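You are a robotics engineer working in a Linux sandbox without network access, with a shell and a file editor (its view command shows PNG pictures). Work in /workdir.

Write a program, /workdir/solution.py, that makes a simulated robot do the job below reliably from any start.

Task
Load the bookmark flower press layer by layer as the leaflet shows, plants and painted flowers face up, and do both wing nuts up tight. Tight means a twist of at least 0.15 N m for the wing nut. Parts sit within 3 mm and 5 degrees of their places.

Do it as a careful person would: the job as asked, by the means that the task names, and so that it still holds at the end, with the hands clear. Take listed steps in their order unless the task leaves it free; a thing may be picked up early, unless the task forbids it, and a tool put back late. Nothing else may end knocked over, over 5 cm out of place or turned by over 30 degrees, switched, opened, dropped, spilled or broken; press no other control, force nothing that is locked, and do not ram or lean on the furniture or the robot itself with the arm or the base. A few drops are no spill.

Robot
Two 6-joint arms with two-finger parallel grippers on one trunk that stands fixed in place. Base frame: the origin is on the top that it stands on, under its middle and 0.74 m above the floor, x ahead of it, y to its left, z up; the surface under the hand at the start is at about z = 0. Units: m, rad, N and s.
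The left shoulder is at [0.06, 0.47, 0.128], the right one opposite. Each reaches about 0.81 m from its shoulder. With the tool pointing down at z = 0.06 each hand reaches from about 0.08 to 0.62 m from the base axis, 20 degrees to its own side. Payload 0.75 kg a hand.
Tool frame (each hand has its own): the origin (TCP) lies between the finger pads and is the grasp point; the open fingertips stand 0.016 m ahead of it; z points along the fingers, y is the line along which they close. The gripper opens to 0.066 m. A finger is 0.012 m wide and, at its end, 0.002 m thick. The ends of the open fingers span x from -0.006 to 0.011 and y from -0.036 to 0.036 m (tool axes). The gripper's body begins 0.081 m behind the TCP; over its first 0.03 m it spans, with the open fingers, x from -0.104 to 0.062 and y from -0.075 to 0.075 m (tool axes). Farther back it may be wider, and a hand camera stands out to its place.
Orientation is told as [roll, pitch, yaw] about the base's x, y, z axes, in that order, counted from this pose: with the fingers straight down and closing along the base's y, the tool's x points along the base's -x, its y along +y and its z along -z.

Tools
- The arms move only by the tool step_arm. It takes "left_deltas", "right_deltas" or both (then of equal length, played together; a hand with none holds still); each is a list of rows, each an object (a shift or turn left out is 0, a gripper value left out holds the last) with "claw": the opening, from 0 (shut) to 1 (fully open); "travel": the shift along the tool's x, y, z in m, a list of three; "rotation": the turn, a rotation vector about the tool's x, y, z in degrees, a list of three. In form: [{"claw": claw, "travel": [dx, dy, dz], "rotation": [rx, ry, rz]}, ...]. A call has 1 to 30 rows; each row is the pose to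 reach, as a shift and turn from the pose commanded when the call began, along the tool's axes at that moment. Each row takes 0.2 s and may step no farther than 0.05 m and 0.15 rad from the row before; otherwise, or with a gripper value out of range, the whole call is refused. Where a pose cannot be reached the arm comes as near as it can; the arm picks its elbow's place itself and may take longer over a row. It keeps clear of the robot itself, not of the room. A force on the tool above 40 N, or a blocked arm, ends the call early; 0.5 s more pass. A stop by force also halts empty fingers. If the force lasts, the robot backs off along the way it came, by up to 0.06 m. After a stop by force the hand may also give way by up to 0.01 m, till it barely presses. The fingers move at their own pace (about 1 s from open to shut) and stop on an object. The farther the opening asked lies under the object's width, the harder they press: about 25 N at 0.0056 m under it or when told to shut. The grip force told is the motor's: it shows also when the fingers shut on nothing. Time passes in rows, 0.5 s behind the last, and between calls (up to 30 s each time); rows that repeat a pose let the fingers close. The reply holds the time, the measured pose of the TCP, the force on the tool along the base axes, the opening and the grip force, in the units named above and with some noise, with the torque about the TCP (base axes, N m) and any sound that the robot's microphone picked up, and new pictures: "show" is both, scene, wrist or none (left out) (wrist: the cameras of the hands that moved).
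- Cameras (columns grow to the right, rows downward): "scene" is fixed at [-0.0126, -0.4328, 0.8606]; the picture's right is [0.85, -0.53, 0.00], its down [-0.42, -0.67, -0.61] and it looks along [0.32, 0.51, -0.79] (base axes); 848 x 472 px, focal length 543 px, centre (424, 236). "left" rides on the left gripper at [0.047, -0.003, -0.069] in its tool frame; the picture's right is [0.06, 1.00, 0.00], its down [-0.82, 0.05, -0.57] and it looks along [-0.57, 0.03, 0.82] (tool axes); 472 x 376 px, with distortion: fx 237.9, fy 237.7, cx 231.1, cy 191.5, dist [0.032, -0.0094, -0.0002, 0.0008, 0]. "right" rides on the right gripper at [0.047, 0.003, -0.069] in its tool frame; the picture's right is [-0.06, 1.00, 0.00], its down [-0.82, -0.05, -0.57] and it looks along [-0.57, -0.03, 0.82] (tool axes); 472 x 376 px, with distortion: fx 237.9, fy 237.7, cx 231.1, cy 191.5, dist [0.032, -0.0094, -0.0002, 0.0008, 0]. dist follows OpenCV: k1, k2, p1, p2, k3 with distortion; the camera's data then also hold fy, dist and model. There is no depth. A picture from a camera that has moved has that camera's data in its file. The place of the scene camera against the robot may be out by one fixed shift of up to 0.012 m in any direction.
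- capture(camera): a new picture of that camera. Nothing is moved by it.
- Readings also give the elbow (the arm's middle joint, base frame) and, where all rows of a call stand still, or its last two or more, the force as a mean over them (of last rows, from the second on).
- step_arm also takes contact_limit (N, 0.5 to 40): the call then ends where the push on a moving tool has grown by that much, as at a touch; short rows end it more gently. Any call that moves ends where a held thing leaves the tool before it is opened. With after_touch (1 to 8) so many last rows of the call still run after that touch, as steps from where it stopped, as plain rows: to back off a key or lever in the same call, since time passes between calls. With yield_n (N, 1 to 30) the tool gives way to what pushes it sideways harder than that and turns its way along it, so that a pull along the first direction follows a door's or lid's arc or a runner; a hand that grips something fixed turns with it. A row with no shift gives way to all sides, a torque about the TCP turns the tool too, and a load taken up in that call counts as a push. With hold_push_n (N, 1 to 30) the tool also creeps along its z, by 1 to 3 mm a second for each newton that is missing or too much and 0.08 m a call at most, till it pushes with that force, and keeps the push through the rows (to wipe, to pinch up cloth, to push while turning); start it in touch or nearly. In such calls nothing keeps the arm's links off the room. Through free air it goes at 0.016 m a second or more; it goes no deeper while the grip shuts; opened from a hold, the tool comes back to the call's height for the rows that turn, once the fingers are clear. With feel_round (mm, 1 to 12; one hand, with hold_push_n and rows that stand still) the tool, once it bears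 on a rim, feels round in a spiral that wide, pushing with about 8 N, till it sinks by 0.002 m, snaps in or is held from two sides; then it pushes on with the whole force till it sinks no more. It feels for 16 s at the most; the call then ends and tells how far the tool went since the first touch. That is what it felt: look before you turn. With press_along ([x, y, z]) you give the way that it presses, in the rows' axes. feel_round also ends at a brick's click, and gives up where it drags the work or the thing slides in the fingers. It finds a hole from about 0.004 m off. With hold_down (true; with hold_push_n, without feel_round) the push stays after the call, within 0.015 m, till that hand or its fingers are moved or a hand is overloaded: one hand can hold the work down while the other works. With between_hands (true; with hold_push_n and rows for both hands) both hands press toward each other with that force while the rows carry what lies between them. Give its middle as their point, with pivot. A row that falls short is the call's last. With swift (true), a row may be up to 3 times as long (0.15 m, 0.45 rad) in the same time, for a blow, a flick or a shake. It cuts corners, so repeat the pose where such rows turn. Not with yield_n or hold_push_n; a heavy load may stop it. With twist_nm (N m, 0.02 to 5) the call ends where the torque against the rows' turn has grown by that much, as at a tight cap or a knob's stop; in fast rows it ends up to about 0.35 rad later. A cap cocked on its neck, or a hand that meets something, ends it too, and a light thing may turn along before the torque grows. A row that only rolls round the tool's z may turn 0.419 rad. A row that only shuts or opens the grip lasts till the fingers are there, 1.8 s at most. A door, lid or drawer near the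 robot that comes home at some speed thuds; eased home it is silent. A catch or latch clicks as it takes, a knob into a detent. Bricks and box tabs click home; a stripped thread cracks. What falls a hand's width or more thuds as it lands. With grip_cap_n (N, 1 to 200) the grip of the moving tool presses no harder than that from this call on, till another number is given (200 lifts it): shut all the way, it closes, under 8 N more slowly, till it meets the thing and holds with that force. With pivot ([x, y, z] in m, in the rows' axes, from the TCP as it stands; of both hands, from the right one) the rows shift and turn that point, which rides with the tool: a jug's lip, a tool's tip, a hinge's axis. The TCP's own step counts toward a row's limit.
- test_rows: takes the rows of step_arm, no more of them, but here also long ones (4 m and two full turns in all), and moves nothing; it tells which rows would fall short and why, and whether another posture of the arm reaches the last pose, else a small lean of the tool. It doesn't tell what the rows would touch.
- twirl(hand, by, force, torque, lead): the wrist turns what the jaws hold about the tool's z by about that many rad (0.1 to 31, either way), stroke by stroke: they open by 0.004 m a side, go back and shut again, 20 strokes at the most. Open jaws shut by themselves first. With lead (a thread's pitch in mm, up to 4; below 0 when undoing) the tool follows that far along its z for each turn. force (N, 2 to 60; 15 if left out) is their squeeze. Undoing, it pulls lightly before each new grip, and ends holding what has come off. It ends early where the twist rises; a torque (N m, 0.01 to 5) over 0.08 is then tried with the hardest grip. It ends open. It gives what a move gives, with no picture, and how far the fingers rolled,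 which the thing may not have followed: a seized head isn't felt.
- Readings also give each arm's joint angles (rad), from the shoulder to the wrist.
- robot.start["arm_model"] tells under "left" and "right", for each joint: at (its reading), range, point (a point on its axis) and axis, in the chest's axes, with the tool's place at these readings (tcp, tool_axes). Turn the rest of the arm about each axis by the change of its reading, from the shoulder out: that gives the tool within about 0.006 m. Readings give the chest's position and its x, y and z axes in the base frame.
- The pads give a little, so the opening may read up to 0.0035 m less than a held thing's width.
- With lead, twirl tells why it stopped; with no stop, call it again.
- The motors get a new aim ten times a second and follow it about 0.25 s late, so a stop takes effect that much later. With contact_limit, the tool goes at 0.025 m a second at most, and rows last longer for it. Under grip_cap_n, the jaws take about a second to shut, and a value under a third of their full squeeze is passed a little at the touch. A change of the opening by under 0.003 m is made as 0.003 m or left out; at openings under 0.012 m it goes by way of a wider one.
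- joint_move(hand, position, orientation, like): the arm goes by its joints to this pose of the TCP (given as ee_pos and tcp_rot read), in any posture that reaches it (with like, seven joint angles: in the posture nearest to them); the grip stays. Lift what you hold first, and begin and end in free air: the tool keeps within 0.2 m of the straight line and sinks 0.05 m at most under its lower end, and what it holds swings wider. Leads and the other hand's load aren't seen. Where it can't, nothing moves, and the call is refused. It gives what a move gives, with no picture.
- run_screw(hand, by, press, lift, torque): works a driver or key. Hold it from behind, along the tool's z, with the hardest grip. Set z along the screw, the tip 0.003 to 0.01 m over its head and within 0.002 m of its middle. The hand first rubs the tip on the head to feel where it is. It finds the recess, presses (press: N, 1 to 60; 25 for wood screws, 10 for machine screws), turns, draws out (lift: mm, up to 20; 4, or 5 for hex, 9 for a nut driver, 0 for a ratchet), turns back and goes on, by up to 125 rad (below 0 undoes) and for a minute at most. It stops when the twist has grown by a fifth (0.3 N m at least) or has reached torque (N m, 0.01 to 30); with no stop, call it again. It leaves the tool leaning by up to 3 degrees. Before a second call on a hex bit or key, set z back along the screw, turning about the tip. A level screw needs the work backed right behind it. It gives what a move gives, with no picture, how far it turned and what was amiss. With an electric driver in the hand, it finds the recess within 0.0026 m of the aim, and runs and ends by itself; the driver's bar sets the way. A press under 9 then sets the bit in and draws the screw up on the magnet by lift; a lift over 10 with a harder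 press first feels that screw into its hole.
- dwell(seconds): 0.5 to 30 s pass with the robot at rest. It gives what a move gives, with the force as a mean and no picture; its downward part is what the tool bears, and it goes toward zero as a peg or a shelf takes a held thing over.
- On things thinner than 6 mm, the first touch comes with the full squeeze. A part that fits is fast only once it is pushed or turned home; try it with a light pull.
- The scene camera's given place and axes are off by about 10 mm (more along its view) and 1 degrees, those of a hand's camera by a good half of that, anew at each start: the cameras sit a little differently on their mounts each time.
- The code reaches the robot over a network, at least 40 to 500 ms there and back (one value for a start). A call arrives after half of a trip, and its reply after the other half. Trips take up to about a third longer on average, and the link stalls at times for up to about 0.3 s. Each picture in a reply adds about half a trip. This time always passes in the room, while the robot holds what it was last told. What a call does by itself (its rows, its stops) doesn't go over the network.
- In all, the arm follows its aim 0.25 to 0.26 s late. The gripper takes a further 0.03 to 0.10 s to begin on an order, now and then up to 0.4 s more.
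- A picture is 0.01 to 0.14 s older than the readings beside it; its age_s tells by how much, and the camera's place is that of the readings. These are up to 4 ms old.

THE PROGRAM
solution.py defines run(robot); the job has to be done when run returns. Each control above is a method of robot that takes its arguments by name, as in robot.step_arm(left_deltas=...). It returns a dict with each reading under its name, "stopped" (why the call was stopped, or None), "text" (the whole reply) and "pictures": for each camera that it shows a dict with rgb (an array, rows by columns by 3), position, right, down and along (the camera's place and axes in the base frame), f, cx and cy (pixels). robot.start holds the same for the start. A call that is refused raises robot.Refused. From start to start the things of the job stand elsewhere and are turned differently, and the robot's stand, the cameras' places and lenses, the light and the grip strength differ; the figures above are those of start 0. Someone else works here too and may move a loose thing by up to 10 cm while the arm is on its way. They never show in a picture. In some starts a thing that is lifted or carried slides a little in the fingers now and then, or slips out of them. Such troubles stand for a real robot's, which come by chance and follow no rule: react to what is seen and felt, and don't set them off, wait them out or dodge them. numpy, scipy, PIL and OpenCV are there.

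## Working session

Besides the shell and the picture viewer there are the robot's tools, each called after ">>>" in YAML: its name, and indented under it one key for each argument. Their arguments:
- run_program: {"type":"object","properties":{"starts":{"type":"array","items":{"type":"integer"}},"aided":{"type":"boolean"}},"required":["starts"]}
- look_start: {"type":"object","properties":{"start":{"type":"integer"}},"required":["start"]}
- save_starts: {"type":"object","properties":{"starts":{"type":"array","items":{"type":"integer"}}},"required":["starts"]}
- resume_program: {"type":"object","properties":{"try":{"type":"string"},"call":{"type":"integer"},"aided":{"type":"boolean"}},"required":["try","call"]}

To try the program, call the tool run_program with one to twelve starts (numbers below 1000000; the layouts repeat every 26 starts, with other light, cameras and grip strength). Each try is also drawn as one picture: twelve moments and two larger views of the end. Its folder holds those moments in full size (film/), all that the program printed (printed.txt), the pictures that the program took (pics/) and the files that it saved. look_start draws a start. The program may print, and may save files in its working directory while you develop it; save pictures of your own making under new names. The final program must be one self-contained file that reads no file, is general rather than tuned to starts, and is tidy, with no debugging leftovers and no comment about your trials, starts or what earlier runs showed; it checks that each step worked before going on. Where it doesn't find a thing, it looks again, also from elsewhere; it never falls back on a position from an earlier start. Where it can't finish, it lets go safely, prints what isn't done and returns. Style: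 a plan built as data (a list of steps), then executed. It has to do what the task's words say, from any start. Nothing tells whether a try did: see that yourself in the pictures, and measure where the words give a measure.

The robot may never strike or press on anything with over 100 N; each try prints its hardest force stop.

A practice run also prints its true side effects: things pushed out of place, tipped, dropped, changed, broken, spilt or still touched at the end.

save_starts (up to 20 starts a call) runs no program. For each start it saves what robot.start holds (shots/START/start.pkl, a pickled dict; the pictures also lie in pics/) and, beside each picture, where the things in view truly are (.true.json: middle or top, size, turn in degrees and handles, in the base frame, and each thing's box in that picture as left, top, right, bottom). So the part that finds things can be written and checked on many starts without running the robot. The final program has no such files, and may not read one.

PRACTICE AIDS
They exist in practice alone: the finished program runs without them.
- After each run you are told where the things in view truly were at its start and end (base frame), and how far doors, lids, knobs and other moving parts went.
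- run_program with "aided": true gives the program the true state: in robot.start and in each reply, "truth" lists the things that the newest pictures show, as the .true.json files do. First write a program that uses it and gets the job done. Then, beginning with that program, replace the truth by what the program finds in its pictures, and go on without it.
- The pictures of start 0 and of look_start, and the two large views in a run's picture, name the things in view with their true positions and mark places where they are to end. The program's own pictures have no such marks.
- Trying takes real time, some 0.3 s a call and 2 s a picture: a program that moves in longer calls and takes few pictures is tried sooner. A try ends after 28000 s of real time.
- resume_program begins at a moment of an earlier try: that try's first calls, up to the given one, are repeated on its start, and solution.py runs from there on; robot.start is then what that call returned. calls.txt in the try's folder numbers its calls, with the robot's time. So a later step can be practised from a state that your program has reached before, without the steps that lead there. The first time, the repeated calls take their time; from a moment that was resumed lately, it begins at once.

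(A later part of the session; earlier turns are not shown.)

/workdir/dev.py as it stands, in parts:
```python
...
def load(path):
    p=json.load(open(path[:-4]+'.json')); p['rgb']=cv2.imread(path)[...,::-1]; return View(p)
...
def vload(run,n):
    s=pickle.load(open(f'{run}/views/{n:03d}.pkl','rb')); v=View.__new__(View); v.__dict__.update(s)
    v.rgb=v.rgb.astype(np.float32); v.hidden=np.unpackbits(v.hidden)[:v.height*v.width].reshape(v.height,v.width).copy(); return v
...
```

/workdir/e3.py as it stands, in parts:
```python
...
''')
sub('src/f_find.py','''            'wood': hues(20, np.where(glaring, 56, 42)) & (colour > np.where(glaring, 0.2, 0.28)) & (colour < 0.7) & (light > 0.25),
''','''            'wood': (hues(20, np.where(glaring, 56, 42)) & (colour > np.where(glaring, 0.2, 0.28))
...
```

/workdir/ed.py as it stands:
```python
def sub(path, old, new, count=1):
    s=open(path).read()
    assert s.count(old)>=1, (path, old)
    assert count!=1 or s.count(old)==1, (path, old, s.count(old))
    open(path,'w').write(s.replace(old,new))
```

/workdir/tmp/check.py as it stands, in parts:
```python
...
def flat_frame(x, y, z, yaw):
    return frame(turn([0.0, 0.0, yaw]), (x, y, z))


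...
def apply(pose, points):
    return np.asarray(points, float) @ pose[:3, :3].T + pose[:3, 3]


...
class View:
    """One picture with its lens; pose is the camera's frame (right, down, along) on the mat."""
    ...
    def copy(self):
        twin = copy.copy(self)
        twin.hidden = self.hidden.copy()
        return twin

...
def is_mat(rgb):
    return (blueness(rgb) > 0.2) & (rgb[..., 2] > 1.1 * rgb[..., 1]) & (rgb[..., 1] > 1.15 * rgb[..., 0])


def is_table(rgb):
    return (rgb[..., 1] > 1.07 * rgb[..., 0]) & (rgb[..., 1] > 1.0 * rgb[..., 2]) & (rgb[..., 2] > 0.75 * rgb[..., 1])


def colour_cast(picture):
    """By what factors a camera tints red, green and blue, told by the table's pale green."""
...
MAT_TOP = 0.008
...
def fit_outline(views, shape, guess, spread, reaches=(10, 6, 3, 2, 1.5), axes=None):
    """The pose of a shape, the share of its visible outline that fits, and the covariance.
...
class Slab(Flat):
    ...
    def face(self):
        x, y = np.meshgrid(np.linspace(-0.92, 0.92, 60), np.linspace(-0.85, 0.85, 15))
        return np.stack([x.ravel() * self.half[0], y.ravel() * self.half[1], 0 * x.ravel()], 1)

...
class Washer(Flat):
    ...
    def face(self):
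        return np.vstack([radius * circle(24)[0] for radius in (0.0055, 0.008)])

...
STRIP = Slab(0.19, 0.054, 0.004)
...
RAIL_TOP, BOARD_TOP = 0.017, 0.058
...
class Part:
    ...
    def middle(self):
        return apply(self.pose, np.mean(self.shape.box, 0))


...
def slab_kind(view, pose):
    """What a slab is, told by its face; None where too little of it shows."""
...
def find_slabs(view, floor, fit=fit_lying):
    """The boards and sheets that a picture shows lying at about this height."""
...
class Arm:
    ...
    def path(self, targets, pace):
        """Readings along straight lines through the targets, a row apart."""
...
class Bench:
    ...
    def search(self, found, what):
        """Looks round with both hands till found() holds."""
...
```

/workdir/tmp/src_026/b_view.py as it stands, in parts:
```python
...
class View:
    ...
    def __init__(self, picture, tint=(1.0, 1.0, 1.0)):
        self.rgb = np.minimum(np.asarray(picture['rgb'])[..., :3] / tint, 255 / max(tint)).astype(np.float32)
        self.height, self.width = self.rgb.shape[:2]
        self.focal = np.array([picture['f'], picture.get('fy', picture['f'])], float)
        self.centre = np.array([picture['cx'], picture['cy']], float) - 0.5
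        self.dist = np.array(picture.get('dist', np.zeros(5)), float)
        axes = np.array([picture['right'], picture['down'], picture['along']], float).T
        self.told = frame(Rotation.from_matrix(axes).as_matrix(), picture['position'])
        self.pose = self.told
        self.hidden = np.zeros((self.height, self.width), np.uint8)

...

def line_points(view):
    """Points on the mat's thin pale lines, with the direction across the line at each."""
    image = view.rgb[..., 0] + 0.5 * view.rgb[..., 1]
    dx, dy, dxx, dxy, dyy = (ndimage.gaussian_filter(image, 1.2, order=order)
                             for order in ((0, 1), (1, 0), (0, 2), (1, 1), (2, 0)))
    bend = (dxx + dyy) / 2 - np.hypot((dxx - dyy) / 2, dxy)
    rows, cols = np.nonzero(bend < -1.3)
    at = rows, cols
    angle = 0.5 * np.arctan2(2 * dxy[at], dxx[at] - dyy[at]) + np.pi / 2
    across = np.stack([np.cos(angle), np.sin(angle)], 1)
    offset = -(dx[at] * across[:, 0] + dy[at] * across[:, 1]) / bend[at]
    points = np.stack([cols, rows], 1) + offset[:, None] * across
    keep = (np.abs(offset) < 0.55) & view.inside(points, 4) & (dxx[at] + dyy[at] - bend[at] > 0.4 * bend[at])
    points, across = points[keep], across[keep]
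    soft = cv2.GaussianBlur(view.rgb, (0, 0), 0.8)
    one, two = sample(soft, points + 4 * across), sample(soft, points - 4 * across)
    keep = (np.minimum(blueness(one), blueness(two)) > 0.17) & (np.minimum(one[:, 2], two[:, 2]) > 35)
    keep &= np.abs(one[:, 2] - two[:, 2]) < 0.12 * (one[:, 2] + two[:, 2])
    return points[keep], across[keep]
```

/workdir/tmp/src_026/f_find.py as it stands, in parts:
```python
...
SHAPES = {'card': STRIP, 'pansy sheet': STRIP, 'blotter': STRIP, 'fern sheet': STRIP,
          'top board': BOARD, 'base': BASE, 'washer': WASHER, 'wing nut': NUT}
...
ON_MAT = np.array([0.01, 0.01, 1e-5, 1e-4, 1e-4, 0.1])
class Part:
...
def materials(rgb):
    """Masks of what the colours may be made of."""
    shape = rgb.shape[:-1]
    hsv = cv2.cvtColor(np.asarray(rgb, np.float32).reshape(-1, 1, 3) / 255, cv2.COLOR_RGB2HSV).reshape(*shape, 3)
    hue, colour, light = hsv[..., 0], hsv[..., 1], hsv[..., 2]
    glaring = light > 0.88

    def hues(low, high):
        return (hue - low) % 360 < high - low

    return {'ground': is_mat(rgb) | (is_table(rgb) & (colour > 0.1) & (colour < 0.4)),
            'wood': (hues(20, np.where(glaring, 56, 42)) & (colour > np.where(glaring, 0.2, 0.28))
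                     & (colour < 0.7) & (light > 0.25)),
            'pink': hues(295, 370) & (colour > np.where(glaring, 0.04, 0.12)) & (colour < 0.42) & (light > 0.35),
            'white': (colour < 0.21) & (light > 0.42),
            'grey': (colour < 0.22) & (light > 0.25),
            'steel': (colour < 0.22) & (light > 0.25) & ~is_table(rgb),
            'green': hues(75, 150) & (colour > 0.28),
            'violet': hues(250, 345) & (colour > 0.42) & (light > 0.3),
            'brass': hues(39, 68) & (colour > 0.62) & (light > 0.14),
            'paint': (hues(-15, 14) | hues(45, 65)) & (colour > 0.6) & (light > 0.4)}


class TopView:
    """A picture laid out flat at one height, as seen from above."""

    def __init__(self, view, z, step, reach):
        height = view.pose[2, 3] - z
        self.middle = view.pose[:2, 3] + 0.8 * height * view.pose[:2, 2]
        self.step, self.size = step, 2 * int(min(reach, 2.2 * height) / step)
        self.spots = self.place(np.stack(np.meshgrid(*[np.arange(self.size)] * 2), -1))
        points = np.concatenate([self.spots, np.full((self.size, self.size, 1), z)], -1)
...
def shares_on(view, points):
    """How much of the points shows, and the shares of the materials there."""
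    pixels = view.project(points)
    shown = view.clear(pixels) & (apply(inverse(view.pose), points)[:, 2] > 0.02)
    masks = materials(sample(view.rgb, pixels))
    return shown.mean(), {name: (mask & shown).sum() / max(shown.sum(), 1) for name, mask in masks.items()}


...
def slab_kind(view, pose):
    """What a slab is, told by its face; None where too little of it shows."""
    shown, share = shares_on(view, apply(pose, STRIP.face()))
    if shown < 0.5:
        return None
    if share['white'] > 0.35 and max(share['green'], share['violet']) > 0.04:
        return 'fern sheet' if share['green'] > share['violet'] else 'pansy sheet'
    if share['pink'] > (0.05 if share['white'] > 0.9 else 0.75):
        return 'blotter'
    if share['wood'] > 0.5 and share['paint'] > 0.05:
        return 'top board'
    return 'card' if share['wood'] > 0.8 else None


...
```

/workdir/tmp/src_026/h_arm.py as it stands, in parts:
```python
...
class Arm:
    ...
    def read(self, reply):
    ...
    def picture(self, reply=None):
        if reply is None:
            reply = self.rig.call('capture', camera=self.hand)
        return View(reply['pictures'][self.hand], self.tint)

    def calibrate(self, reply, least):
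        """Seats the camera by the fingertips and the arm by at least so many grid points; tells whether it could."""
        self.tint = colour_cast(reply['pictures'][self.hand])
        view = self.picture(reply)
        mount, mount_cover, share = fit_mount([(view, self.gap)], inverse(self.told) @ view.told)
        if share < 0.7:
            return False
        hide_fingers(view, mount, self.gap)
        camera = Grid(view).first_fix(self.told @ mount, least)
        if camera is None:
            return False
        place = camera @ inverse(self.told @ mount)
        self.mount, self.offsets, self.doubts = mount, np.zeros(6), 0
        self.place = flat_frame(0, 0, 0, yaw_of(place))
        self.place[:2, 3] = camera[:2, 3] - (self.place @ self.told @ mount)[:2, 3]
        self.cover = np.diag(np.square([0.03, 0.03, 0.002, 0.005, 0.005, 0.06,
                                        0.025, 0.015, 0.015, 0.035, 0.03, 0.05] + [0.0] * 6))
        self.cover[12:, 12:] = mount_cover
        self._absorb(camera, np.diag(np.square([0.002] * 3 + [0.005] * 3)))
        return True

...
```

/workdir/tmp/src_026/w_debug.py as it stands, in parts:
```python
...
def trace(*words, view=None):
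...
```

```bash
cd /workdir; cat src/d_edges.py src/e_nut.py src/g_room.py
```

```text
# ---------------------------------------------------------------- fitting outlines

def normals_in(view, pose, points, along, outward):
    """Pixels of outline points (pose: the thing in the camera's frame) and the outward normals there."""
    pixels = view.pixels(apply(pose, points))
    tangent = unit(view.pixels(apply(pose, points + 1e-4 * along)) - pixels)
    normals = tangent[:, ::-1] * [1, -1]
    side = ((view.pixels(apply(pose, points + 1e-4 * outward)) - pixels) * normals).sum(1)
    return pixels, normals * np.where(side < 0, -1, 1)[:, None]


def find_edges(image, pixels, normals, reach, inner=None, outer=None):
    """The sharpest edge along each normal, and its steepness.

    In a grey image only rises count. inner(colours) and outer(colours) weigh an edge by what lies next to it.
    """
    offsets = np.arange(-reach - 3.0, reach + 3.01, 0.5)
    profile = sample(image, pixels[:, None] + offsets[None, :, None] * normals[:, None])
    rise = 2 * ndimage.gaussian_filter1d(profile, 1.2, axis=1, order=1)
    if image.ndim == 3:
        rise = np.linalg.norm(rise, axis=2) / np.sqrt(3)
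    peaks = (rise[:, 5:-5] >= rise[:, 4:-6]) & (rise[:, 5:-5] >= rise[:, 6:-4])
    worth = peaks * rise[:, 5:-5] * (1 - 0.5 * (offsets[5:-5] / (reach + 1)) ** 2)
    if inner is not None:
        worth = worth * inner(profile[:, :-10])
    if outer is not None:
        worth = worth * outer(profile[:, 10:])
    rows, best = np.arange(len(worth)), worth.argmax(1) + 5
    before, peak, after = rise[rows, best - 1], rise[rows, best], rise[rows, best + 1]
    between = np.clip((after - before) / np.maximum(2 * (2 * peak - before - after), 1e-6), -0.5, 0.5)
    return pixels + (offsets[best] + 0.5 * between)[:, None] * normals, worth.max(1)


def finger_outline(gap, side):
    """The corners of one finger's outline as its camera sees it, in the tool's frame."""
    corners = np.array([[0.01395, 0.01558, -0.014], [0.0083, 0.001, 0.016], [0.0083, 0.0, 0.016],
                        [-0.0019, 0.0, 0.016], [-0.01593, 0.00393, -0.024]])
    corners[:, 1] = (corners[:, 1] + gap / 2) * side
    return corners


def finger_edges(gap, side):
    corners = finger_outline(gap, side)
    points, along, outward = [], [], []
    for start, count, out in ((0, 14, (1, 0, 0)), (2, 10, (0, -side, 0)), (3, 16, (0, -side, 0))):
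        run = corners[start + 1] - corners[start]
        points.append(corners[start] + np.outer(np.linspace(0.15, 0.85, count), run))
        along.append(np.tile(unit(run), (count, 1)))
        outward.append(np.tile(out, (count, 1)))
    return [np.vstack(part).astype(float) for part in (points, along, outward)]


def hide_fingers(view, mount, gap):
    for side in (-1, 1):
        corners = finger_outline(gap, side)
        top = corners[1] + np.outer(np.linspace(2.4, 0, 8), corners[0] - corners[1])
        bottom = corners[3] + np.outer(np.linspace(0, 2.4, 8), corners[4] - corners[3])
        pixels = view.pixels(apply(inverse(mount), np.vstack([top, corners[2], bottom])))
        view.hide(np.vstack([pixels, [view.centre + [side * 900, 900]]]))


def fit_mount(shots, told):
    """The camera's true frame in the tool's, from (view, finger gap) pairs; its covariance; the share that fits."""
    spread = np.array([0.008, 0.008, 0.012, 0.012, 0.012, 0.012])
    models = [(view, finger_edges(gap, side)) for view, gap in shots for side in (-1, 1)]

    def fitted(mount, found, width):
        def errors(pose):
            return np.concatenate([((view.pixels(apply(inverse(pose), model[0])) - spots) * normals).sum(1)[good]
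                                   for (view, model), (spots, normals, good) in zip(models, found)])
        mount, cover = robust_fit(errors, mount, nudged, POSE_STEPS, width, lambda p: difference(p, told) / spread)
        return mount, cover, errors(mount)

    found = []
    shifts = np.stack(np.meshgrid(np.arange(-70, 71, 2), np.arange(-70, 71, 2)), -1).reshape(-1, 1, 2)
    for view, model in models:
        pixels, normals = normals_in(view, inverse(told), *model)
        light = np.clip(cv2.GaussianBlur(view.rgb.max(2), (0, 0), 1.0), 45, 85)
        score = (sample(light, pixels + shifts + 3 * normals) - sample(light, pixels + shifts - 3 * normals)).sum(1)
        found.append((pixels + shifts[score.argmax()], normals, np.ones(len(pixels), bool)))
    mount, cover, error = fitted(told, found, [50, 20, 8, 4])
    for reach in (6, 4, 2, 2):
        found = []
        for view, model in models:
            pixels, normals = normals_in(view, inverse(mount), *model)
            light = view.rgb.max(2)
            spots, rise = find_edges(np.minimum(light, 95) if reach > 2 else light, pixels, normals, reach)
            found.append((spots, normals, (rise > 6) & view.inside(spots)))
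        mount, cover, error = fitted(mount, found, [reach / 4] * 2)
    return mount, cover, float((np.abs(error) < 0.8).sum()) / (40 * len(models))


def fit_outline(views, shape, guess, spread, reaches=(10, 6, 3, 2, 1.5), axes=None):
    """The pose of a shape, the share of its visible outline that fits, and the covariance.

    spread says how far the guess may be out, along and about the given axes (the mat's, if left out).
    """
    basis = np.kron(np.eye(2), np.eye(3) if axes is None else axes[:3, :3])
    pose, cover, error, shown = guess, np.diag(np.square(spread)), np.zeros(0), 0
    for reach in reaches:
        found = [shape.find(view, pose, reach) for view in views]
        weights = np.concatenate([part[3] for part in found])
        shown = len(weights)
        if np.count_nonzero(weights) < 10:
            return pose, 0.0, cover

        def errors(state):
            return weights * np.concatenate([((view.project(apply(state, points)) - spots) * normals).sum(1)
                                             for view, (points, spots, normals, _) in zip(views, found)])
        pose, cover = robust_fit(errors, pose, nudged, POSE_STEPS, [reach / 3, reach / 4],
                                 lambda p: difference(p, guess) @ basis / spread)
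        error = errors(pose)[weights > 0] / np.sqrt(weights[weights > 0])
    return pose, float((np.abs(error) < 0.8).sum()) / max(shown, 30), cover


def circle(count):
    """Unit vectors round the z axis, and the directions along the circle at them."""
    angle = np.linspace(0, 2 * np.pi, count, endpoint=False)
    ring = np.stack([np.cos(angle), np.sin(angle), 0 * angle], 1)
    return ring, np.cross([0, 0, 1.0], ring)


NO_EDGES = (np.zeros((0, 3)), np.zeros((0, 2)), np.zeros((0, 2)), np.zeros(0))


class Flat:
    """A flat part with holes. Its frame: the middle of the top face, x along it, z up."""

    half, height, holes = np.zeros(2), 0.0, np.zeros((1, 3))

    def corners(self):
        return np.array([[x * self.half[0], y * self.half[1], z] for z in (0, -self.height)
                         for x, y in ((-1, -1), (1, -1), (1, 1), (-1, 1))])

    @property
    def box(self):
        return np.r_[-self.half, -self.height], np.r_[self.half, 0.0]

    def mouths(self):
        """Where the bolts go in."""
        return self.holes - [0, 0, self.height]

    def rim(self, eye, points, along, outward):
        """Edge points with their weights; a wall that shows too narrow to be told apart counts by its middle."""
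        sight = eye - points
        depth = np.linalg.norm(np.cross(sight, along), axis=1) * np.linalg.norm(sight, axis=1)
        wall = self.height * (sight * outward).sum(1) / depth
        narrow = (wall > 0) & (wall < 0.008)
        return points - np.outer(narrow, [0, 0, self.height / 2]), along, outward, np.where(wall < 0.001, 1.0, 0.4)

    def hide(self, view, pose, margin=3):
        corners = self.corners()
        points = apply(pose, (corners[:, None, None] + (corners[:, None] - corners[:, None, None])
                              * np.linspace(0, 1, 7)[:, None]).reshape(-1, 3))
        points = points[apply(inverse(view.pose), points)[:, 2] > 0.015]
        if len(points) > 2:
            view.hide(cv2.convexHull(view.project(points).astype(np.float32))[:, 0], margin)

    def find(self, view, pose, reach):
        """The outline points that show, where their edges are found, the normals, and weights (0: no edge)."""
        seen = inverse(view.pose) @ pose
        face = view.pixels(apply(seen, self.face()))
        points, along, outward, weight = self.edges(inverse(seen)[:3, 3])
        pixels, normals = normals_in(view, seen, points, along, outward)
        shown = view.clear(pixels + 2 * normals) & view.clear(pixels - 2 * normals)
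        shown &= apply(seen, points)[:, 2] > 0.02
        if view.clear(face).sum() < 12 or shown.sum() < 12:
            return NO_EDGES
        colour = np.median(sample(view.rgb, face[view.clear(face)]), 0)

        def like_top(colours):
            tint = np.linalg.norm(unit(colours + 10) - unit(colour + 10), axis=-1)
            shade = np.minimum(colours.sum(-1) / (colour.sum() + 1), 0.85) / 0.85
            return np.exp(-(tint / 0.12) ** 2) * shade ** 3

        spots, rise = find_edges(view.rgb, pixels[shown], normals[shown], reach, like_top)
        return points[shown], spots, normals[shown], weight[shown] * np.clip(rise / 12, 0, 1) * (rise > 3)


class Slab(Flat):
    """A board or a sheet."""

    def __init__(self, length, width, height, drilled=True):
        self.half = np.array([length, width]) / 2
        self.height = height
        self.holes = np.array([[-HOLE_SPAN / 2, 0, 0], [HOLE_SPAN / 2, 0, 0]])
        self.drilled = drilled

    def face(self):
        x, y = np.meshgrid(np.linspace(-0.92, 0.92, 60), np.linspace(-0.85, 0.85, 15))
        return np.stack([x.ravel() * self.half[0], y.ravel() * self.half[1], 0 * x.ravel()], 1)

    def edges(self, eye):
        """Outline points seen from eye: places, directions along and outward, and how sharply each is defined."""
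        parts = []
        for axis, count in ((0, 16), (1, 44)):
            for sign in (-1, 1):
                along, outward = np.eye(3)[1 - axis], sign * np.eye(3)[axis]
                points = np.outer(np.linspace(-1, 1, count) * (self.half[1 - axis] - 0.004), along)
                points += outward * self.half[axis]
                parts.append(self.rim(eye, points, np.tile(along, (count, 1)), np.tile(outward, (count, 1))))
        ring, along = circle(20)
        for hole in self.holes if self.drilled else ():
            parts.append((hole + HOLE_RADIUS * ring, along, -ring, np.ones(20)))
        return [np.concatenate(part) for part in zip(*parts)]


class Washer(Flat):
    half, height, bore = np.array([0.01, 0.01]), 0.002, 0.0035

    def __init__(self, drilled=True):
        self.drilled = drilled

    def face(self):
        return np.vstack([radius * circle(24)[0] for radius in (0.0055, 0.008)])

    def edges(self, eye):
        ring, along = circle(48)
        parts = [self.rim(eye, self.half[0] * ring, along, ring)]
        if self.drilled:
            parts.append((self.bore * ring[::2], along[::2], -ring[::2], np.ones(24)))
        return [np.concatenate(part) for part in zip(*parts)]


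HOLE_SPAN = 0.166
HOLE_RADIUS = 0.0038
STRIP = Slab(0.19, 0.054, 0.004)
BOARD = Slab(0.2, 0.058, 0.012)
BASE = Slab(0.2, 0.058, 0.014, drilled=False)
WASHER = Washer()
THREADED_BOARD = Slab(0.2, 0.058, 0.012, drilled=False)
THREADED_WASHER = Washer(drilled=False)
BASE_TOP = MAT_TOP + BASE.height
BOLT_TOP = 0.068


def greyness(rgb):
    return np.exp(-((rgb.max(-1) - rgb.min(-1)) / (rgb.max(-1) + 10) / 0.2) ** 2)


class Bolts:
    """The bright upper parts of both bolts, in the frame of the base; a bolt with a washer is told by the washer."""

    RADIUS, TIP_RADIUS, CHAMFER, BRIGHT_FROM = 0.003, 0.0021, 0.0009, 0.044

    def __init__(self, stack_top, washers=()):
        self.washers = {end: [end * HOLE_SPAN / 2, 0, stack_top + WASHER.height - BASE_TOP] for end in washers}
        self.heights = np.arange(BOLT_TOP - 0.0015, max(stack_top + 0.002, self.BRIGHT_FROM), -0.0012) - BASE_TOP
        self.tips = BASE.holes + [0, 0, BOLT_TOP - BASE_TOP]

    def shafts(self):
        return BASE.holes[:, None] + np.outer(self.heights, [0, 0, 1.0])

    def find(self, view, pose, reach):
        seen = inverse(view.pose) @ pose
        eye, parts = inverse(seen)[:3, 3], [NO_EDGES]
        ring, along = circle(24)
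        for place in self.washers.values():
            points, spots, normals, weights = THREADED_WASHER.find(view, pose @ frame(None, place), reach)
            parts.append((points + place, spots, normals, 0.5 * weights))
        for end, tip, shaft in zip((-1, 1), self.tips, self.shafts()):
            depth = apply(seen, tip)[2]
            if depth < 0.03 or end in self.washers:
                continue
            radius = view.focal[0] * self.RADIUS / depth
            side = unit(np.cross([0, 0, 1.0], eye - tip))
            outward = np.repeat([side, -side], len(shaft), 0)
            lines = [(np.vstack([shaft, shaft]) + self.RADIUS * outward, np.tile([0, 0, 1.0], (len(outward), 1)),
                      outward, view.rgb, greyness, min(reach, radius))]
            if radius > 3.5:
                away = ring @ (tip - eye) / (eye - tip)[2]
                far = away > 0.3 * away.max()
                crest = np.where(away[:, None] > 1, self.TIP_RADIUS * ring, self.RADIUS * ring - [0, 0, self.CHAMFER])
                lines.append((tip + crest[far], along[far], ring[far], view.rgb, greyness, min(reach, 0.5 * radius)))
                lines.append((tip + self.TIP_RADIUS * ring[~far], along[~far], ring[~far], -view.rgb.min(2), None,
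                              min(reach, 0.3 * radius)))
            for points, run, out, image, inner, span in lines:
                pixels, normals = normals_in(view, seen, points, run, out)
                shown = view.clear(pixels + 2 * normals) & view.clear(pixels - 2 * normals)
                if shown.any():
                    spots, rise = find_edges(image, pixels[shown], normals[shown], np.ceil(2 * span) / 2, inner)
                    parts.append((points[shown], spots, normals[shown], np.clip(rise / 12, 0, 1) * (rise > 3)))
        return [np.concatenate(part) for part in zip(*parts)]


def brassiness(rgb):
    return (rgb[..., 0] - rgb[..., 2]) / (rgb[..., 0] + rgb[..., 2] + 20.0)


def like_nut(rgb):
    """From 0 to 1: how like brass a colour is, be it in the light or dark and greenish where it mirrors the room."""
    red, green = rgb[..., 0] - rgb[..., 2], rgb[..., 1] - rgb[..., 2]
    deep = np.clip(10 * green / (rgb[..., 1] + rgb[..., 2] + 12) - 0.9, 0, 1)
    return deep * np.clip((green - 0.58 * red) / (0.1 * np.abs(red) + 1), 0.15, 1)


class WingNut:
    """A hub with two wings. Its frame: the middle of the hub's underside, x along the wings, z up the bore."""

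    HUB = np.array([(6.4, 0.0), (6.75, 0.4), (6.75, 7.2), (6.4, 7.6)]) / 1000
    WING = np.array([(5.4, 2.0), (10.95, 2.95), (16.35, 8.9), (16.3, 14.7),
                     (13.1, 16.55), (8.8, 13.75), (5.4, 7.85)]) / 1000
    THICKNESS = 0.003
    MIDDLE = np.array([0.0, 0.0, 0.008])
    GRIP_HEIGHT = 0.0118
    RESTING_SLOPE = 0.3
    half, height, holes = np.array([0.00675, 0.01635]), 0.0166, np.zeros((1, 3))

    def __init__(self):
        wing = np.array([(x, side * self.THICKNESS / 2, z) for x, z in self.WING for side in (-1, 1)])
        hub = np.vstack([circle(20)[0] * radius + [0, 0, z] for radius, z in self.HUB])
        self.pieces = [hub, wing, wing * [-1, 1, 1]]
        self.points = np.vstack(self.pieces)
        self.box = self.points.min(0), self.points.max(0)
        self.turns = Rotation.random(3000, random_state=0).as_matrix()
        self.widths = np.array([((self.points - self.MIDDLE) @ way.T @ circle(24)[0].T).max(0) for way in self.turns])

    def mouths(self):
        return self.holes

    def guesses(self, view, blob, z, count):
        """Poses at this height in which the nut would be as wide in all directions as a blob of pixels."""
        middle = view.on_level(blob.mean(0), z)
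        sight = middle - view.pose[:3, 3]
        across = unit(np.cross(view.pose[:3, 1], sight))
        axes = np.c_[across, np.cross(unit(sight), across), unit(sight)]
        rays = view.rays(blob) @ view.pose[:3, :3].T @ axes
        ring = circle(24)[0]
        errors = (rays / rays[:, 2:] @ ring.T).max(0) * np.linalg.norm(sight) - self.widths
        shifts = errors @ ring / 12
        errors -= shifts @ ring.T + 0.7 * errors.mean(1, keepdims=True)
        misses, poses = errors.std(1), []
        while len(poses) < count and misses.min() < 0.0015:
            best = misses.argmin()
            poses.append(frame(axes @ self.turns[best], middle + axes @ shifts[best]) @ frame(None, -self.MIDDLE))
            alike = (self.turns * self.turns[best]).sum(1)
            misses[(np.abs(alike[:, 0]) > 0.9) & (alike[:, 2] > 0.9)] = np.inf
        return poses

    def outlines(self, view, pose):
        """For each convex piece the corners of its outline: as points of the nut, and as pixels."""
        seen = inverse(view.pose) @ pose
        for piece in self.pieces:
            pixels = view.pixels(apply(seen, piece))
            order = cv2.convexHull(pixels.astype(np.float32), returnPoints=False)[:, 0]
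            yield piece[order], pixels[order]

    def hide(self, view, pose, margin=3):
        for _, pixels in self.outlines(view, pose):
            view.hide(pixels, margin)

    def mask(self, view, pose):
        inside = np.zeros_like(view.hidden)
        for _, pixels in self.outlines(view, pose):
            cv2.fillPoly(inside, [np.round(np.clip(pixels, -3000, 3000)).astype(np.int32)], 1)
        return inside

    def slide(self, view, poses, reach):
        """The pose, slid level by up to reach pixels, in which the nut best covers what looks like brass."""
        brass = np.float32(like_nut(cv2.GaussianBlur(view.rgb, (0, 0), 1.0)) * (view.hidden == 0))
        brass = np.pad(brass, reach)
        best = (-np.inf, poses[0])
        for pose in poses:
            inside = self.mask(view, pose)
            around = cv2.dilate(inside, np.ones((11, 11), np.uint8))
            if inside.sum() > 20:
                x, y, width, height = cv2.boundingRect(around)
                pattern = np.float32(inside / inside.sum() - (around - inside) / (around - inside).sum())
                scores = cv2.matchTemplate(brass[y:y + height + 2 * reach, x:x + width + 2 * reach],
                                           pattern[y:y + height, x:x + width], cv2.TM_CCORR)
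                shift = np.array(np.unravel_index(scores.argmax(), scores.shape))[::-1] - reach
                middle = apply(pose, self.MIDDLE)
                if scores.max() > best[0]:
                    best = scores.max(), shifted(pose, view.on_level(view.project(middle) + shift, middle[2]) - middle)
        return best[1]

    def find(self, view, pose, reach):
        if apply(inverse(view.pose) @ pose, self.points)[:, 2].min() < 0.02:
            return NO_EDGES
        pieces = []
        for corners, pixels in self.outlines(view, pose):
            runs = np.roll(pixels, -1, 0) - pixels
            marks = np.r_[0, np.cumsum(np.linalg.norm(runs, axis=1))]
            steps = np.linspace(0, marks[-1], 40, endpoint=False) + marks[-1] / 80
            points = np.stack([np.interp(steps, marks, np.r_[column, column[0]]) for column in corners.T], 1)
            normals = unit(runs[:, ::-1] * [1, -1])
            pieces.append((points, normals[np.searchsorted(marks, steps) - 1], normals, (normals * pixels).sum(1)))
        points, normals = (np.vstack([piece[k] for piece in pieces]) for k in (0, 1))
        pixels = view.project(apply(pose, points))
        shown = view.clear(pixels + 2 * normals) & view.clear(pixels - 2 * normals)
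        for _, _, sides, levels in pieces:
            shown &= ((pixels + 1.5 * normals) @ sides.T - levels).max(1) > 0.7
        if shown.sum() < 12:
            return NO_EDGES
        spots, rise = find_edges(view.rgb, pixels[shown], normals[shown], reach,
                                 lambda colours: 0.05 + like_nut(colours), lambda colours: 1.1 - like_nut(colours))
        return points[shown], spots, normals[shown], np.clip(rise / 8, 0, 1) * (rise > 2)


NUT = WingNut()


# ---------------------------------------------------------------- keeping clear

def box_points(low, high, step):
    """Points over the faces of a box."""
    axes = [np.linspace(a, b, int(np.ceil((b - a) / step)) + 1) for a, b in zip(low, high)]
    points = np.stack(np.meshgrid(*axes), -1).reshape(-1, 3)
    return points[(np.isclose(points, low) | np.isclose(points, high)).any(1)]


BODY = np.vstack([box_points((-0.036, -0.075, -0.111), (0.036, 0.075, -0.081), 0.02),
                  box_points((0.035, -0.016, -0.095), (0.064, 0.016, -0.06), 0.02),
                  box_points((-0.118, -0.026, -0.16), (-0.04, 0.026, -0.1), 0.02),
                  box_points((-0.04, -0.04, -0.24), (0.04, 0.04, -0.111), 0.03)])


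def finger_points(gap, depths=(0, 0.004, 0.008, 0.014, 0.021, 0.03, 0.04, 0.05, 0.065, 0.08)):
    """Points over both fingers at these distances from their ends, in the tool's frame."""
    return np.array([(x, side * (gap / 2 + y), TIP - depth) for depth in depths for side in (-1, 1)
                     for x in np.linspace(max(-0.002 - 0.35 * depth, -0.022), min(0.0085 + 0.19 * depth, 0.022), 3)
                     for y in (0, min(0.002 + 0.49 * depth, 0.025))])


class Block:
    """A box to keep clear of."""

    def __init__(self, pose, low, high):
        self.back = inverse(pose @ frame(None, (np.array(low) + high) / 2))
        self.half = (np.array(high) - low) / 2

    def distance(self, points):
        beyond = np.abs(apply(self.back, points)) - self.half
        return float((np.linalg.norm(np.maximum(beyond, 0), axis=1) + np.minimum(beyond.max(1), 0)).min())


def on_mat(points, margin=0.0):
    return (np.abs(points[:, :2]) < MAT_HALF + margin).all(1)


def cluttered(view, points):
    """The share of the points at which the picture shows something other than bare mat or table."""
    pixels = view.project(points)
    colours = sample(cv2.medianBlur(view.rgb, 5), pixels)
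    taken = ~materials(colours)['ground'] & (colours.max(1) > 45) & (blueness(colours) < 0.12)
    return float((taken & view.clear(pixels)).mean())


LEAFLET = Block(frame(turn([0, np.radians(20), 0]), (MAT_HALF[0] + 0.002, 0, 0)), (0, -0.23, 0), (0.1, 0.23, 0.3))
```

```bash
cd /workdir; nproc; cat > t_glare.py <<'E'
import sys
from dev import *
from multiprocessing import Pool
import re,collections
cv2.setNumThreads(1)
def matblue(v):
    m=is_mat(v.rgb)&(v.hidden==0); return np.median(v.rgb[m][:,2]) if m.sum()>500 else None
def job(a):
    run,n=a; v=vload(run,n); b=matblue(v)
    if b is None: return []
    out=[]
    ref=find_slabs(v,(MAT_TOP+RAIL_TOP)/2)
    ref=[p for p in ref if abs(p.middle[1])>0.15 or p.kind=='top board']
    for target in (0,160,190,220):
        w=v.copy()
        if target: w.rgb=np.minimum(v.rgb*target/b,250).astype(np.float32)
        got=find_slabs(w,(MAT_TOP+RAIL_TOP)/2) if target else ref
        for p in ref:
            k=[q.kind for q in got if np.linalg.norm((q.middle-p.middle)[:2])<.01]
            out.append((target,p.kind,k[0] if k else None,slab_kind(w,p.pose),run[-3:],n))
    return out
if __name__=='__main__':
    jobs=[]
    for run in sorted(glob.glob('runs/029_start*')):
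        if run.endswith('130'): continue
        ns=[]
        for l in open(run+'/trace.txt'):
            m=re.search(r' v(\d+) look',l)
            if m: n=int(m.group(1))
            if 'noted' in l and re.search('card|sheet|blotter|board',l): ns.append(n)
        jobs+=[(run,n) for n in sorted(set(ns))]
    print(len(jobs))
    with Pool(int(os.cpu_count())) as p: res=sum(p.map(job,jobs,1),[])
    for t in (0,160,190,220):
        for kind in ('card','pansy sheet','fern sheet','blotter','top board'):
            r=[x for x in res if x[0]==t and x[1]==kind]
            print(t,kind,dict(collections.Counter(x[2] for x in r)),'| kind',dict(collections.Counter(x[3] for x in r)))
    print([x for x in res if x[3] not in (None,x[1])][:20])
E
time python t_glare.py
```

```text
2
111
0 card {'card': 57} | kind {'card': 57}
0 pansy sheet {'pansy sheet': 24} | kind {'pansy sheet': 24}
0 fern sheet {'fern sheet': 36} | kind {'fern sheet': 36}
0 blotter {'blotter': 62} | kind {'blotter': 62}
0 top board {'top board': 73} | kind {'top board': 73}
160 card {'card': 57} | kind {'card': 57}
160 pansy sheet {'pansy sheet': 24} | kind {'pansy sheet': 24}
160 fern sheet {'fern sheet': 35, None: 1} | kind {'fern sheet': 36}
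160 blotter {'blotter': 43, None: 19} | kind {'blotter': 43, None: 19}
160 top board {'top board': 47, None: 26} | kind {'top board': 57, None: 16}
190 card {None: 19, 'card': 38} | kind {None: 19, 'card': 38}
190 pansy sheet {None: 7, 'pansy sheet': 17} | kind {None: 6, 'pansy sheet': 18}
190 fern sheet {'fern sheet': 33, None: 3} | kind {'fern sheet': 33, None: 3}
190 blotter {None: 46, 'blotter': 16} | kind {None: 46, 'blotter': 16}
190 top board {'top board': 2, None: 71} | kind {'top board': 2, None: 71}
220 card {None: 56, 'card': 1} | kind {None: 56, 'card': 1}
220 pansy sheet {None: 24} | kind {None: 24}
220 fern sheet {None: 10, 'fern sheet': 26} | kind {None: 9, 'fern sheet': 27}
220 blotter {None: 53, 'blotter': 9} | kind {None: 53, 'blotter': 9}
220 top board {'top board': 1, None: 72} | kind {'top board': 1, None: 72}
[]
real	3m15.659s
user	6m9.559s
sys	0m9.060s
```

```bash
cd /workdir; cat > t.py <<'E'
from ed import sub
sub('src/f_find.py','''    glaring = light > 0.88

''','''    glaring = light > 0.88
    bleached = glaring & (np.asarray(rgb)[..., 1] > 0.96 * 255 * light)

''')
sub('src/f_find.py','''            'wood': (hues(20, np.where(glaring, 56, 42)) & (colour > np.where(glaring, 0.2, 0.28))
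                     & (colour < 0.7) & (light > 0.25)),
''','''            'wood': (hues(20, np.select([bleached, glaring], [68, 59], 42)) & (colour < 0.7) & (light > 0.25)
                     & (colour > np.select([bleached, glaring], [0.06, 0.2], 0.28))),
''')
sub('src/f_find.py','''            'white': (colour < 0.21) & (light > 0.42),
''','''            'white': (colour < 0.21) & (light > 0.42),
            'blank': glaring & (colour < 0.04),
''')
sub('src/f_find.py','''            'violet': hues(250, 345) & (colour > 0.42) & (light > 0.3),
''','''            'violet': (hues(250, 345) & (colour > 0.42) & (light > 0.3)) | (hues(250, 295) & (colour > 0.2) & glaring),
''')
sub('src/f_find.py','''(hues(-15, 14) | hues(45, 65)) & (colour > 0.6) & (light > 0.4)}''','''((hues(-15, 14) | hues(45, 65)) & (colour > 0.6) & (light > 0.4))
            | (hues(-15, 14) & (colour > 0.45) & glaring)}''')
E
python t.py; cat > t_kind.py <<'E'
import sys
from dev import *
import re,collections
def matblue(v):
    m=is_mat(v.rgb)&(v.hidden==0); return np.median(v.rgb[m][:,2]) if m.sum()>500 else None
if not os.path.exists('tmp/kinds.pkl'):
    data=[]
    for run in sorted(glob.glob('runs/029_start*')):
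        ns=[]
        for l in open(run+'/trace.txt'):
            m=re.search(r' v(\d+) look',l)
            if m: n=int(m.group(1))
            if 'noted' in l and re.search('card|sheet|blotter|board',l): ns.append(n)
            if 'STEP' in l: step=l.split("'")[3]
            if 'in place?' in l and 'washer' not in step and not run.endswith('130') and "('%s'"%step in l: data.append([run,n,step,None])
        if run.endswith('130'): continue
        for n in sorted(set(ns)):
            v=vload(run,n)
            data+=[[run,n,p.kind,p.pose] for p in find_slabs(v,.0125) if abs(p.middle[1])>.15 or p.kind=='top board']
    for d in data:
        if d[3] is None:
            v=vload(d[0],d[1]); best=max((fit_outline([v],SHAPES[d[2]],flat_frame(-.015,0,z,np.pi/2),ON_MAT)[:2] for z in ((.058,) if d[2]=='top board' else (.026,.038) if d[2]=='card' else (.034,.046) if d[2]=='blotter' else (.03,) if 'pansy' in d[2] else (.042,))),key=lambda f:f[1]); d[3]=best[0]
    pickle.dump(data,open('tmp/kinds.pkl','wb'))
data=pickle.load(open('tmp/kinds.pkl','rb'))
res=[]
for run,n,kind,pose in data:
    v=vload(run,n); b=matblue(v)
    if b is None: continue
    for target in (50,0,160,190,220):
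        w=v.copy()
        if target: w.rgb=np.minimum(v.rgb*target/b,250).astype(np.float32)
        res.append((target,kind,slab_kind(w,pose),run[-3:],n,shares_on(w,apply(pose,STRIP.face()))[1]))
for t in (50,0,160,190,220):
    for kind in ('card','pansy sheet','fern sheet','blotter','top board'):
        r=[x for x in res if x[0]==t and x[1]==kind]
        print(t,kind,dict(collections.Counter(x[2] for x in r)),' '.join('%s %.2f/%.2f/%.2f'%(k,*np.percentile([x[5][k] for x in r],[0,50,100])) for k in r[0][5] if k not in('ground','grey','steel','brass') and max(x[5][k] for x in r)>.01))
E
time python t_kind.py
```

```text
50 card {'card': 77, None: 2} wood 0.37/0.98/0.99
50 pansy sheet {None: 17, 'pansy sheet': 18} wood 0.00/0.00/0.02 pink 0.00/0.02/0.06 white 0.00/0.42/0.67 violet 0.17/0.24/0.26 paint 0.00/0.00/0.01
50 fern sheet {None: 24, 'fern sheet': 23} white 0.00/0.28/0.80 green 0.07/0.13/0.19
50 blotter {'blotter': 61, None: 23} pink 0.00/0.98/0.99
50 top board {None: 50, 'top board': 33} wood 0.69/0.75/0.77 green 0.00/0.01/0.01 paint 0.00/0.04/0.12
0 card {'card': 79} wood 0.98/0.99/1.00 white 0.00/0.00/0.01
0 pansy sheet {'pansy sheet': 35} wood 0.01/0.01/0.02 pink 0.02/0.04/0.10 white 0.60/0.68/0.70 blank 0.00/0.59/0.65 violet 0.21/0.25/0.27 paint 0.00/0.00/0.02
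0 fern sheet {'fern sheet': 47} wood 0.00/0.00/0.03 white 0.75/0.82/0.89 blank 0.00/0.39/0.78 green 0.07/0.13/0.19
0 blotter {'blotter': 84} pink 0.98/0.99/1.00 white 0.00/0.00/0.99
0 top board {'top board': 83} wood 0.70/0.76/0.87 pink 0.00/0.01/0.01 white 0.00/0.00/0.02 green 0.00/0.01/0.01 paint 0.06/0.14/0.19
160 card {'card': 79} wood 0.98/0.99/1.00 white 0.00/0.00/0.01
160 pansy sheet {'pansy sheet': 35} wood 0.01/0.02/0.02 pink 0.05/0.11/0.13 white 0.68/0.71/0.76 blank 0.60/0.66/0.69 violet 0.17/0.18/0.23
160 fern sheet {'fern sheet': 47} white 0.80/0.85/0.92 blank 0.68/0.75/0.85 green 0.05/0.12/0.18
160 blotter {'blotter': 57, None: 27} pink 0.01/0.67/1.00 white 0.54/0.99/1.00 blank 0.00/0.33/0.99
160 top board {'top board': 82, 'card': 1} wood 0.77/0.86/0.92 pink 0.00/0.01/0.01 white 0.00/0.00/0.19 green 0.00/0.01/0.01 paint 0.05/0.13/0.23
190 card {'card': 79} wood 0.98/0.99/1.00 white 0.00/0.00/0.06
190 pansy sheet {'pansy sheet': 35} wood 0.00/0.01/0.02 pink 0.10/0.10/0.14 white 0.71/0.74/0.81 blank 0.63/0.69/0.73 violet 0.13/0.17/0.19
190 fern sheet {'fern sheet': 44, None: 3} white 0.80/0.88/0.98 blank 0.75/0.80/0.88 green 0.00/0.10/0.18
190 blotter {None: 66, 'blotter': 18} pink 0.00/0.01/0.48 white 0.75/0.99/1.00 blank 0.51/0.98/0.99
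190 top board {'top board': 77, 'card': 6} wood 0.69/0.88/0.95 pink 0.00/0.01/0.02 white 0.00/0.18/0.67 blank 0.00/0.00/0.16 green 0.00/0.00/0.01 paint 0.01/0.09/0.20
220 card {'card': 79} wood 0.98/0.99/1.00 white 0.00/0.14/0.99
220 pansy sheet {None: 33, 'pansy sheet': 2} wood 0.00/0.01/0.02 pink 0.19/0.26/0.29 white 0.78/0.83/0.89 blank 0.66/0.71/0.77 violet 0.00/0.00/0.07
220 fern sheet {'fern sheet': 38, None: 9} white 0.81/0.89/1.00 blank 0.76/0.83/0.92 green 0.00/0.09/0.17
220 blotter {None: 75, 'blotter': 9} pink 0.00/0.01/0.36 white 0.97/0.99/1.00 blank 0.64/0.98/1.00 violet 0.00/0.00/0.01
220 top board {None: 25, 'card': 10, 'top board': 48} wood 0.27/0.76/0.93 pink 0.00/0.01/0.03 white 0.06/0.55/0.87 blank 0.00/0.09/0.55 green 0.00/0.00/0.01 paint 0.00/0.06/0.17
real	1m46.737s
user	1m57.405s
sys	0m12.294s
```

```bash
cd /workdir; cat tmp/t_exp.py; cat > t.py <<'E'
from dev import *
rows=[]
for f in sorted(glob.glob('shots/*/start.pkl')):
    s=pickle.load(open(f,'rb'))
    for h in ('left','right'):
        p=s['pictures'][h]; v=View(p,colour_cast(p)); m=is_mat(v.rgb); t=is_table(v.rgb)&(v.rgb[...,1]>50)
        rows.append((np.median(v.rgb[m][:,2]) if m.sum()>500 else np.nan,np.median(v.rgb[t][:,1]) if t.sum()>500 else np.nan,int(f.split('/')[1])))
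r=np.array(rows); print(len(r)); o=np.argsort(r[:,0]); print(r[o][:12].T); print(r[o][~np.isnan(r[o][:,0])][-12:].T); print(np.nanpercentile(r[:,0],[5,25,50,75,95]), np.nanstd(np.log(r[:,0])))
E
python t.py; sed -n 1,99p src/h_arm.py | grep -n "tint" 
```

```text
import sys; sys.path.insert(0,'/workdir')
from dev import *
rows=[]
for d in sorted(glob.glob('/workdir/shots/*'),key=lambda d:int(d.split('/')[-1])):
    for h in ('left','right'):
        rgb=cv2.imread(f'{d}/pics/000_{h}.png')[...,::-1].astype(np.float32)
        m=is_mat(rgb); t=is_table(rgb)
        g=rgb.mean(2); m2=cv2.erode(np.uint8(m),np.ones((7,7)))>0
        noise=1.48*np.median(np.abs(g-cv2.blur(g,(5,5)))[m2]) if m2.sum()>100 else 0
        sharp=np.percentile(np.abs(cv2.Laplacian(g,cv2.CV_32F)),99.5)/max(1,np.percentile(np.hypot(*np.gradient(cv2.GaussianBlur(g,(0,0),2))),99.5))
        rows.append((int(d.split('/')[-1]),h,int(np.median(rgb[m][:,2])) if m.sum()>500 else -1,int(np.median(rgb[t][:,1])) if t.sum()>500 else -1,int(rgb.mean()),round(float(noise),1),round(float(sharp),1),np.round(colour_cast({'rgb':rgb}),2).tolist()))
print(len(rows))
for k,name in ((2,'mat'),(3,'table'),(5,'noise'),(6,'sharp')):
    r=sorted([x for x in rows if x[k]>0],key=lambda x:x[k]); print(name,np.percentile([x[k] for x in r],[5,25,50,75,95]),[(x[0],x[1][0],x[k]) for x in r[:5]+r[-6:]])
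c=np.array([x[7] for x in rows]); print(np.percentile(c,[0,5,50,95,100],axis=0).T)
252
[[  74.027    76.1364   76.6954   79.8895   80.08     81.9097   82.276    82.4206   82.4834   82.6516   82.6711   82.8649]
 [  97.       81.      101.      110.       88.      114.      124.      107.      120.       94.       91.       90.    ]
 [1062.        8.     1027.     1040.     1075.     1051.        8.     1007.     1058.     1051.     1001.     1070.    ]]
[[ 125.7151  125.8929  127.3787  127.6     128.498   128.655   128.744   131.428   131.4597  134.75    141.44    187.5266]
 [ 182.      170.      166.      121.      135.      187.      155.      186.      119.      134.      189.      214.    ]
 [1031.     1015.     1038.     1088.     1024.       25.     1020.     1064.     1092.     1077.     1097.      130.    ]]
[ 83.2026  94.2026 103.62   111.8283 125.0682] 0.12483235998856793
37:        self.tint = np.ones(3)
98:        return View(reply['pictures'][self.hand], self.tint)
```

```bash
cd /workdir; cat > t.py <<'E'
from ed import sub
import re
s=open('src/f_find.py').read()
a=s.index("    return {'ground'"); b=s.index('class TopView')
s=s[:a]+'''    return {'ground': is_mat(rgb) | (is_table(rgb) & (colour > 0.1) & (colour < 0.4)),
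            'wood': (hues(20, np.select([bleached, glaring], [68, 59], 42)) & (colour < 0.7) & (light > 0.25)
                     & (colour > np.select([bleached, glaring], [0.04, 0.2], 0.28))),
            'pink': hues(295, 370) & (colour > np.where(glaring, 0.04, 0.12)) & (colour < 0.42) & (light > 0.35),
            'white': (colour < 0.21) & (light > 0.42),
            'blank': glaring & (colour <= 0.04),
            'grey': (colour < 0.22) & (light > 0.25),
            'steel': (colour < 0.22) & (light > 0.25) & ~is_table(rgb),
            'green': (hues(75, 150) & (colour > 0.28)) | (hues(68, 120) & (colour > 0.15) & glaring),
            'violet': (hues(250, 345) & (colour > 0.42) & (light > 0.3)) | (hues(250, 303) & (colour > 0.2) & glaring),
            'brass': hues(39, 68) & (colour > 0.62) & (light > 0.14),
            'paint': (((hues(-15, 14) | hues(45, 65)) & (colour > 0.6) & (light > 0.4))
                      | (hues(-15, 14) & (colour > 0.3) & glaring))}


'''+s[b:]
open('src/f_find.py','w').write(s)
sub('src/f_find.py',"""    if share['pink'] > (0.05 if share['white'] > 0.9 else 0.75):
        return 'blotter'
    if share['wood'] > 0.5 and share['paint'] > 0.05:
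        return 'top board'
""","""    if share['pink'] > 0.75 or (share['white'] > 0.5 and share['pink'] + share['blank'] > 0.97):
        return 'blotter'
    if share['wood'] + share['blank'] > 0.5 and share['paint'] > 0.03:
        return 'top board'
""")
sub('src/b_view.py',"255 / max(tint))","255 / max(*tint, 1))")
sub('src/b_view.py','''def line_points''','''def dimness(picture):
    """By what factor a camera's pictures are too dark, told by the mat."""
    rgb = np.asarray(picture['rgb'], float)[..., :3]
    blue = rgb[is_mat(rgb), 2]
    return np.clip(np.median(blue) / 90, 0.6, 1) if len(blue) > 2000 else 1.0


def line_points''')
sub('src/h_arm.py',"self.tint = colour_cast(reply['pictures'][self.hand])","self.tint = colour_cast(reply['pictures'][self.hand]) * dimness(reply['pictures'][self.hand])")
E
python t.py; sed -i 's/for target in (50,0,160,190,220)/for target in (75,0,145,160,190,220)/; s/for t in (50,0,160,190,220)/for t in (75,0,145,160,190,220)/' t_kind.py; python t_kind.py
```

```text
75 card {'card': 79} wood 0.98/0.99/1.00
75 pansy sheet {'pansy sheet': 35} wood 0.00/0.00/0.02 pink 0.02/0.03/0.07 white 0.60/0.68/0.69 violet 0.18/0.25/0.26 paint 0.00/0.00/0.01
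75 fern sheet {'fern sheet': 47} white 0.74/0.81/0.88 green 0.07/0.13/0.19
75 blotter {'blotter': 84} pink 0.97/0.99/1.00 white 0.00/0.00/0.99
75 top board {'top board': 83} wood 0.70/0.75/0.78 pink 0.00/0.00/0.01 green 0.00/0.01/0.01 paint 0.06/0.14/0.19
0 card {'card': 79} wood 0.98/0.99/1.00 white 0.00/0.00/0.01
0 pansy sheet {'pansy sheet': 35} wood 0.01/0.02/0.16 pink 0.02/0.04/0.10 white 0.60/0.68/0.70 blank 0.00/0.59/0.65 violet 0.21/0.25/0.27 paint 0.00/0.01/0.02
0 fern sheet {'fern sheet': 47} wood 0.00/0.00/0.61 white 0.75/0.82/0.89 blank 0.00/0.39/0.78 green 0.08/0.14/0.19
0 blotter {'blotter': 84} pink 0.98/0.99/1.00 white 0.00/0.00/0.99
0 top board {'top board': 83} wood 0.70/0.76/0.87 pink 0.00/0.01/0.01 white 0.00/0.00/0.02 green 0.00/0.01/0.01 paint 0.06/0.14/0.19
145 card {'card': 79} wood 0.98/0.99/1.00 white 0.00/0.00/0.01
145 pansy sheet {'pansy sheet': 35} wood 0.01/0.02/0.02 pink 0.02/0.04/0.09 white 0.66/0.70/0.73 blank 0.58/0.65/0.68 violet 0.22/0.25/0.28
145 fern sheet {'fern sheet': 47} white 0.79/0.84/0.90 blank 0.63/0.73/0.84 green 0.10/0.17/0.20
145 blotter {'blotter': 84} pink 0.25/0.99/1.00 white 0.08/0.98/1.00 blank 0.00/0.00/0.75 paint 0.00/0.00/0.24
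145 top board {'top board': 83} wood 0.75/0.84/0.90 pink 0.00/0.01/0.01 white 0.00/0.00/0.02 green 0.00/0.01/0.02 paint 0.06/0.15/0.22
160 card {'card': 79} wood 0.98/0.99/1.00 white 0.00/0.00/0.01
160 pansy sheet {'pansy sheet': 35} wood 0.01/0.02/0.02 pink 0.05/0.11/0.13 white 0.68/0.71/0.76 blank 0.60/0.66/0.69 violet 0.17/0.19/0.26
160 fern sheet {'fern sheet': 47} white 0.80/0.85/0.92 blank 0.68/0.75/0.85 green 0.10/0.16/0.20
160 blotter {'blotter': 84} pink 0.01/0.67/1.00 white 0.54/0.99/1.00 blank 0.00/0.33/0.99 paint 0.00/0.00/0.12
160 top board {'top board': 83} wood 0.77/0.86/0.92 pink 0.00/0.01/0.01 white 0.00/0.00/0.19 green 0.00/0.01/0.02 paint 0.05/0.13/0.23
190 card {'card': 79} wood 0.98/0.99/1.00 white 0.00/0.00/0.06
190 pansy sheet {'pansy sheet': 35} wood 0.00/0.02/0.02 pink 0.10/0.10/0.14 white 0.71/0.74/0.81 blank 0.63/0.69/0.73 violet 0.19/0.25/0.28
190 fern sheet {'fern sheet': 47} white 0.80/0.88/0.98 blank 0.75/0.80/0.88 green 0.06/0.14/0.20
190 blotter {'blotter': 84} pink 0.00/0.01/0.48 white 0.75/0.99/1.00 blank 0.51/0.98/0.99
190 top board {'top board': 81, 'card': 2} wood 0.72/0.88/0.95 pink 0.00/0.01/0.02 white 0.00/0.18/0.67 blank 0.00/0.00/0.16 green 0.00/0.01/0.02 paint 0.02/0.09/0.20
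220 card {'card': 79} wood 0.98/0.99/1.00 white 0.00/0.14/0.99
220 pansy sheet {'pansy sheet': 35} wood 0.00/0.01/0.02 pink 0.19/0.26/0.29 white 0.78/0.83/0.89 blank 0.66/0.71/0.77 violet 0.11/0.17/0.22
220 fern sheet {'fern sheet': 45, None: 2} white 0.81/0.89/1.00 blank 0.76/0.83/0.92 green 0.01/0.12/0.20
220 blotter {'blotter': 84} pink 0.00/0.01/0.36 white 0.97/0.99/1.00 blank 0.64/0.98/1.00 violet 0.00/0.00/0.01
220 top board {'top board': 78, None: 3, 'card': 2} wood 0.33/0.79/0.94 pink 0.00/0.01/0.03 white 0.06/0.55/0.87 blank 0.00/0.09/0.55 green 0.00/0.00/0.02 paint 0.01/0.07/0.18
```

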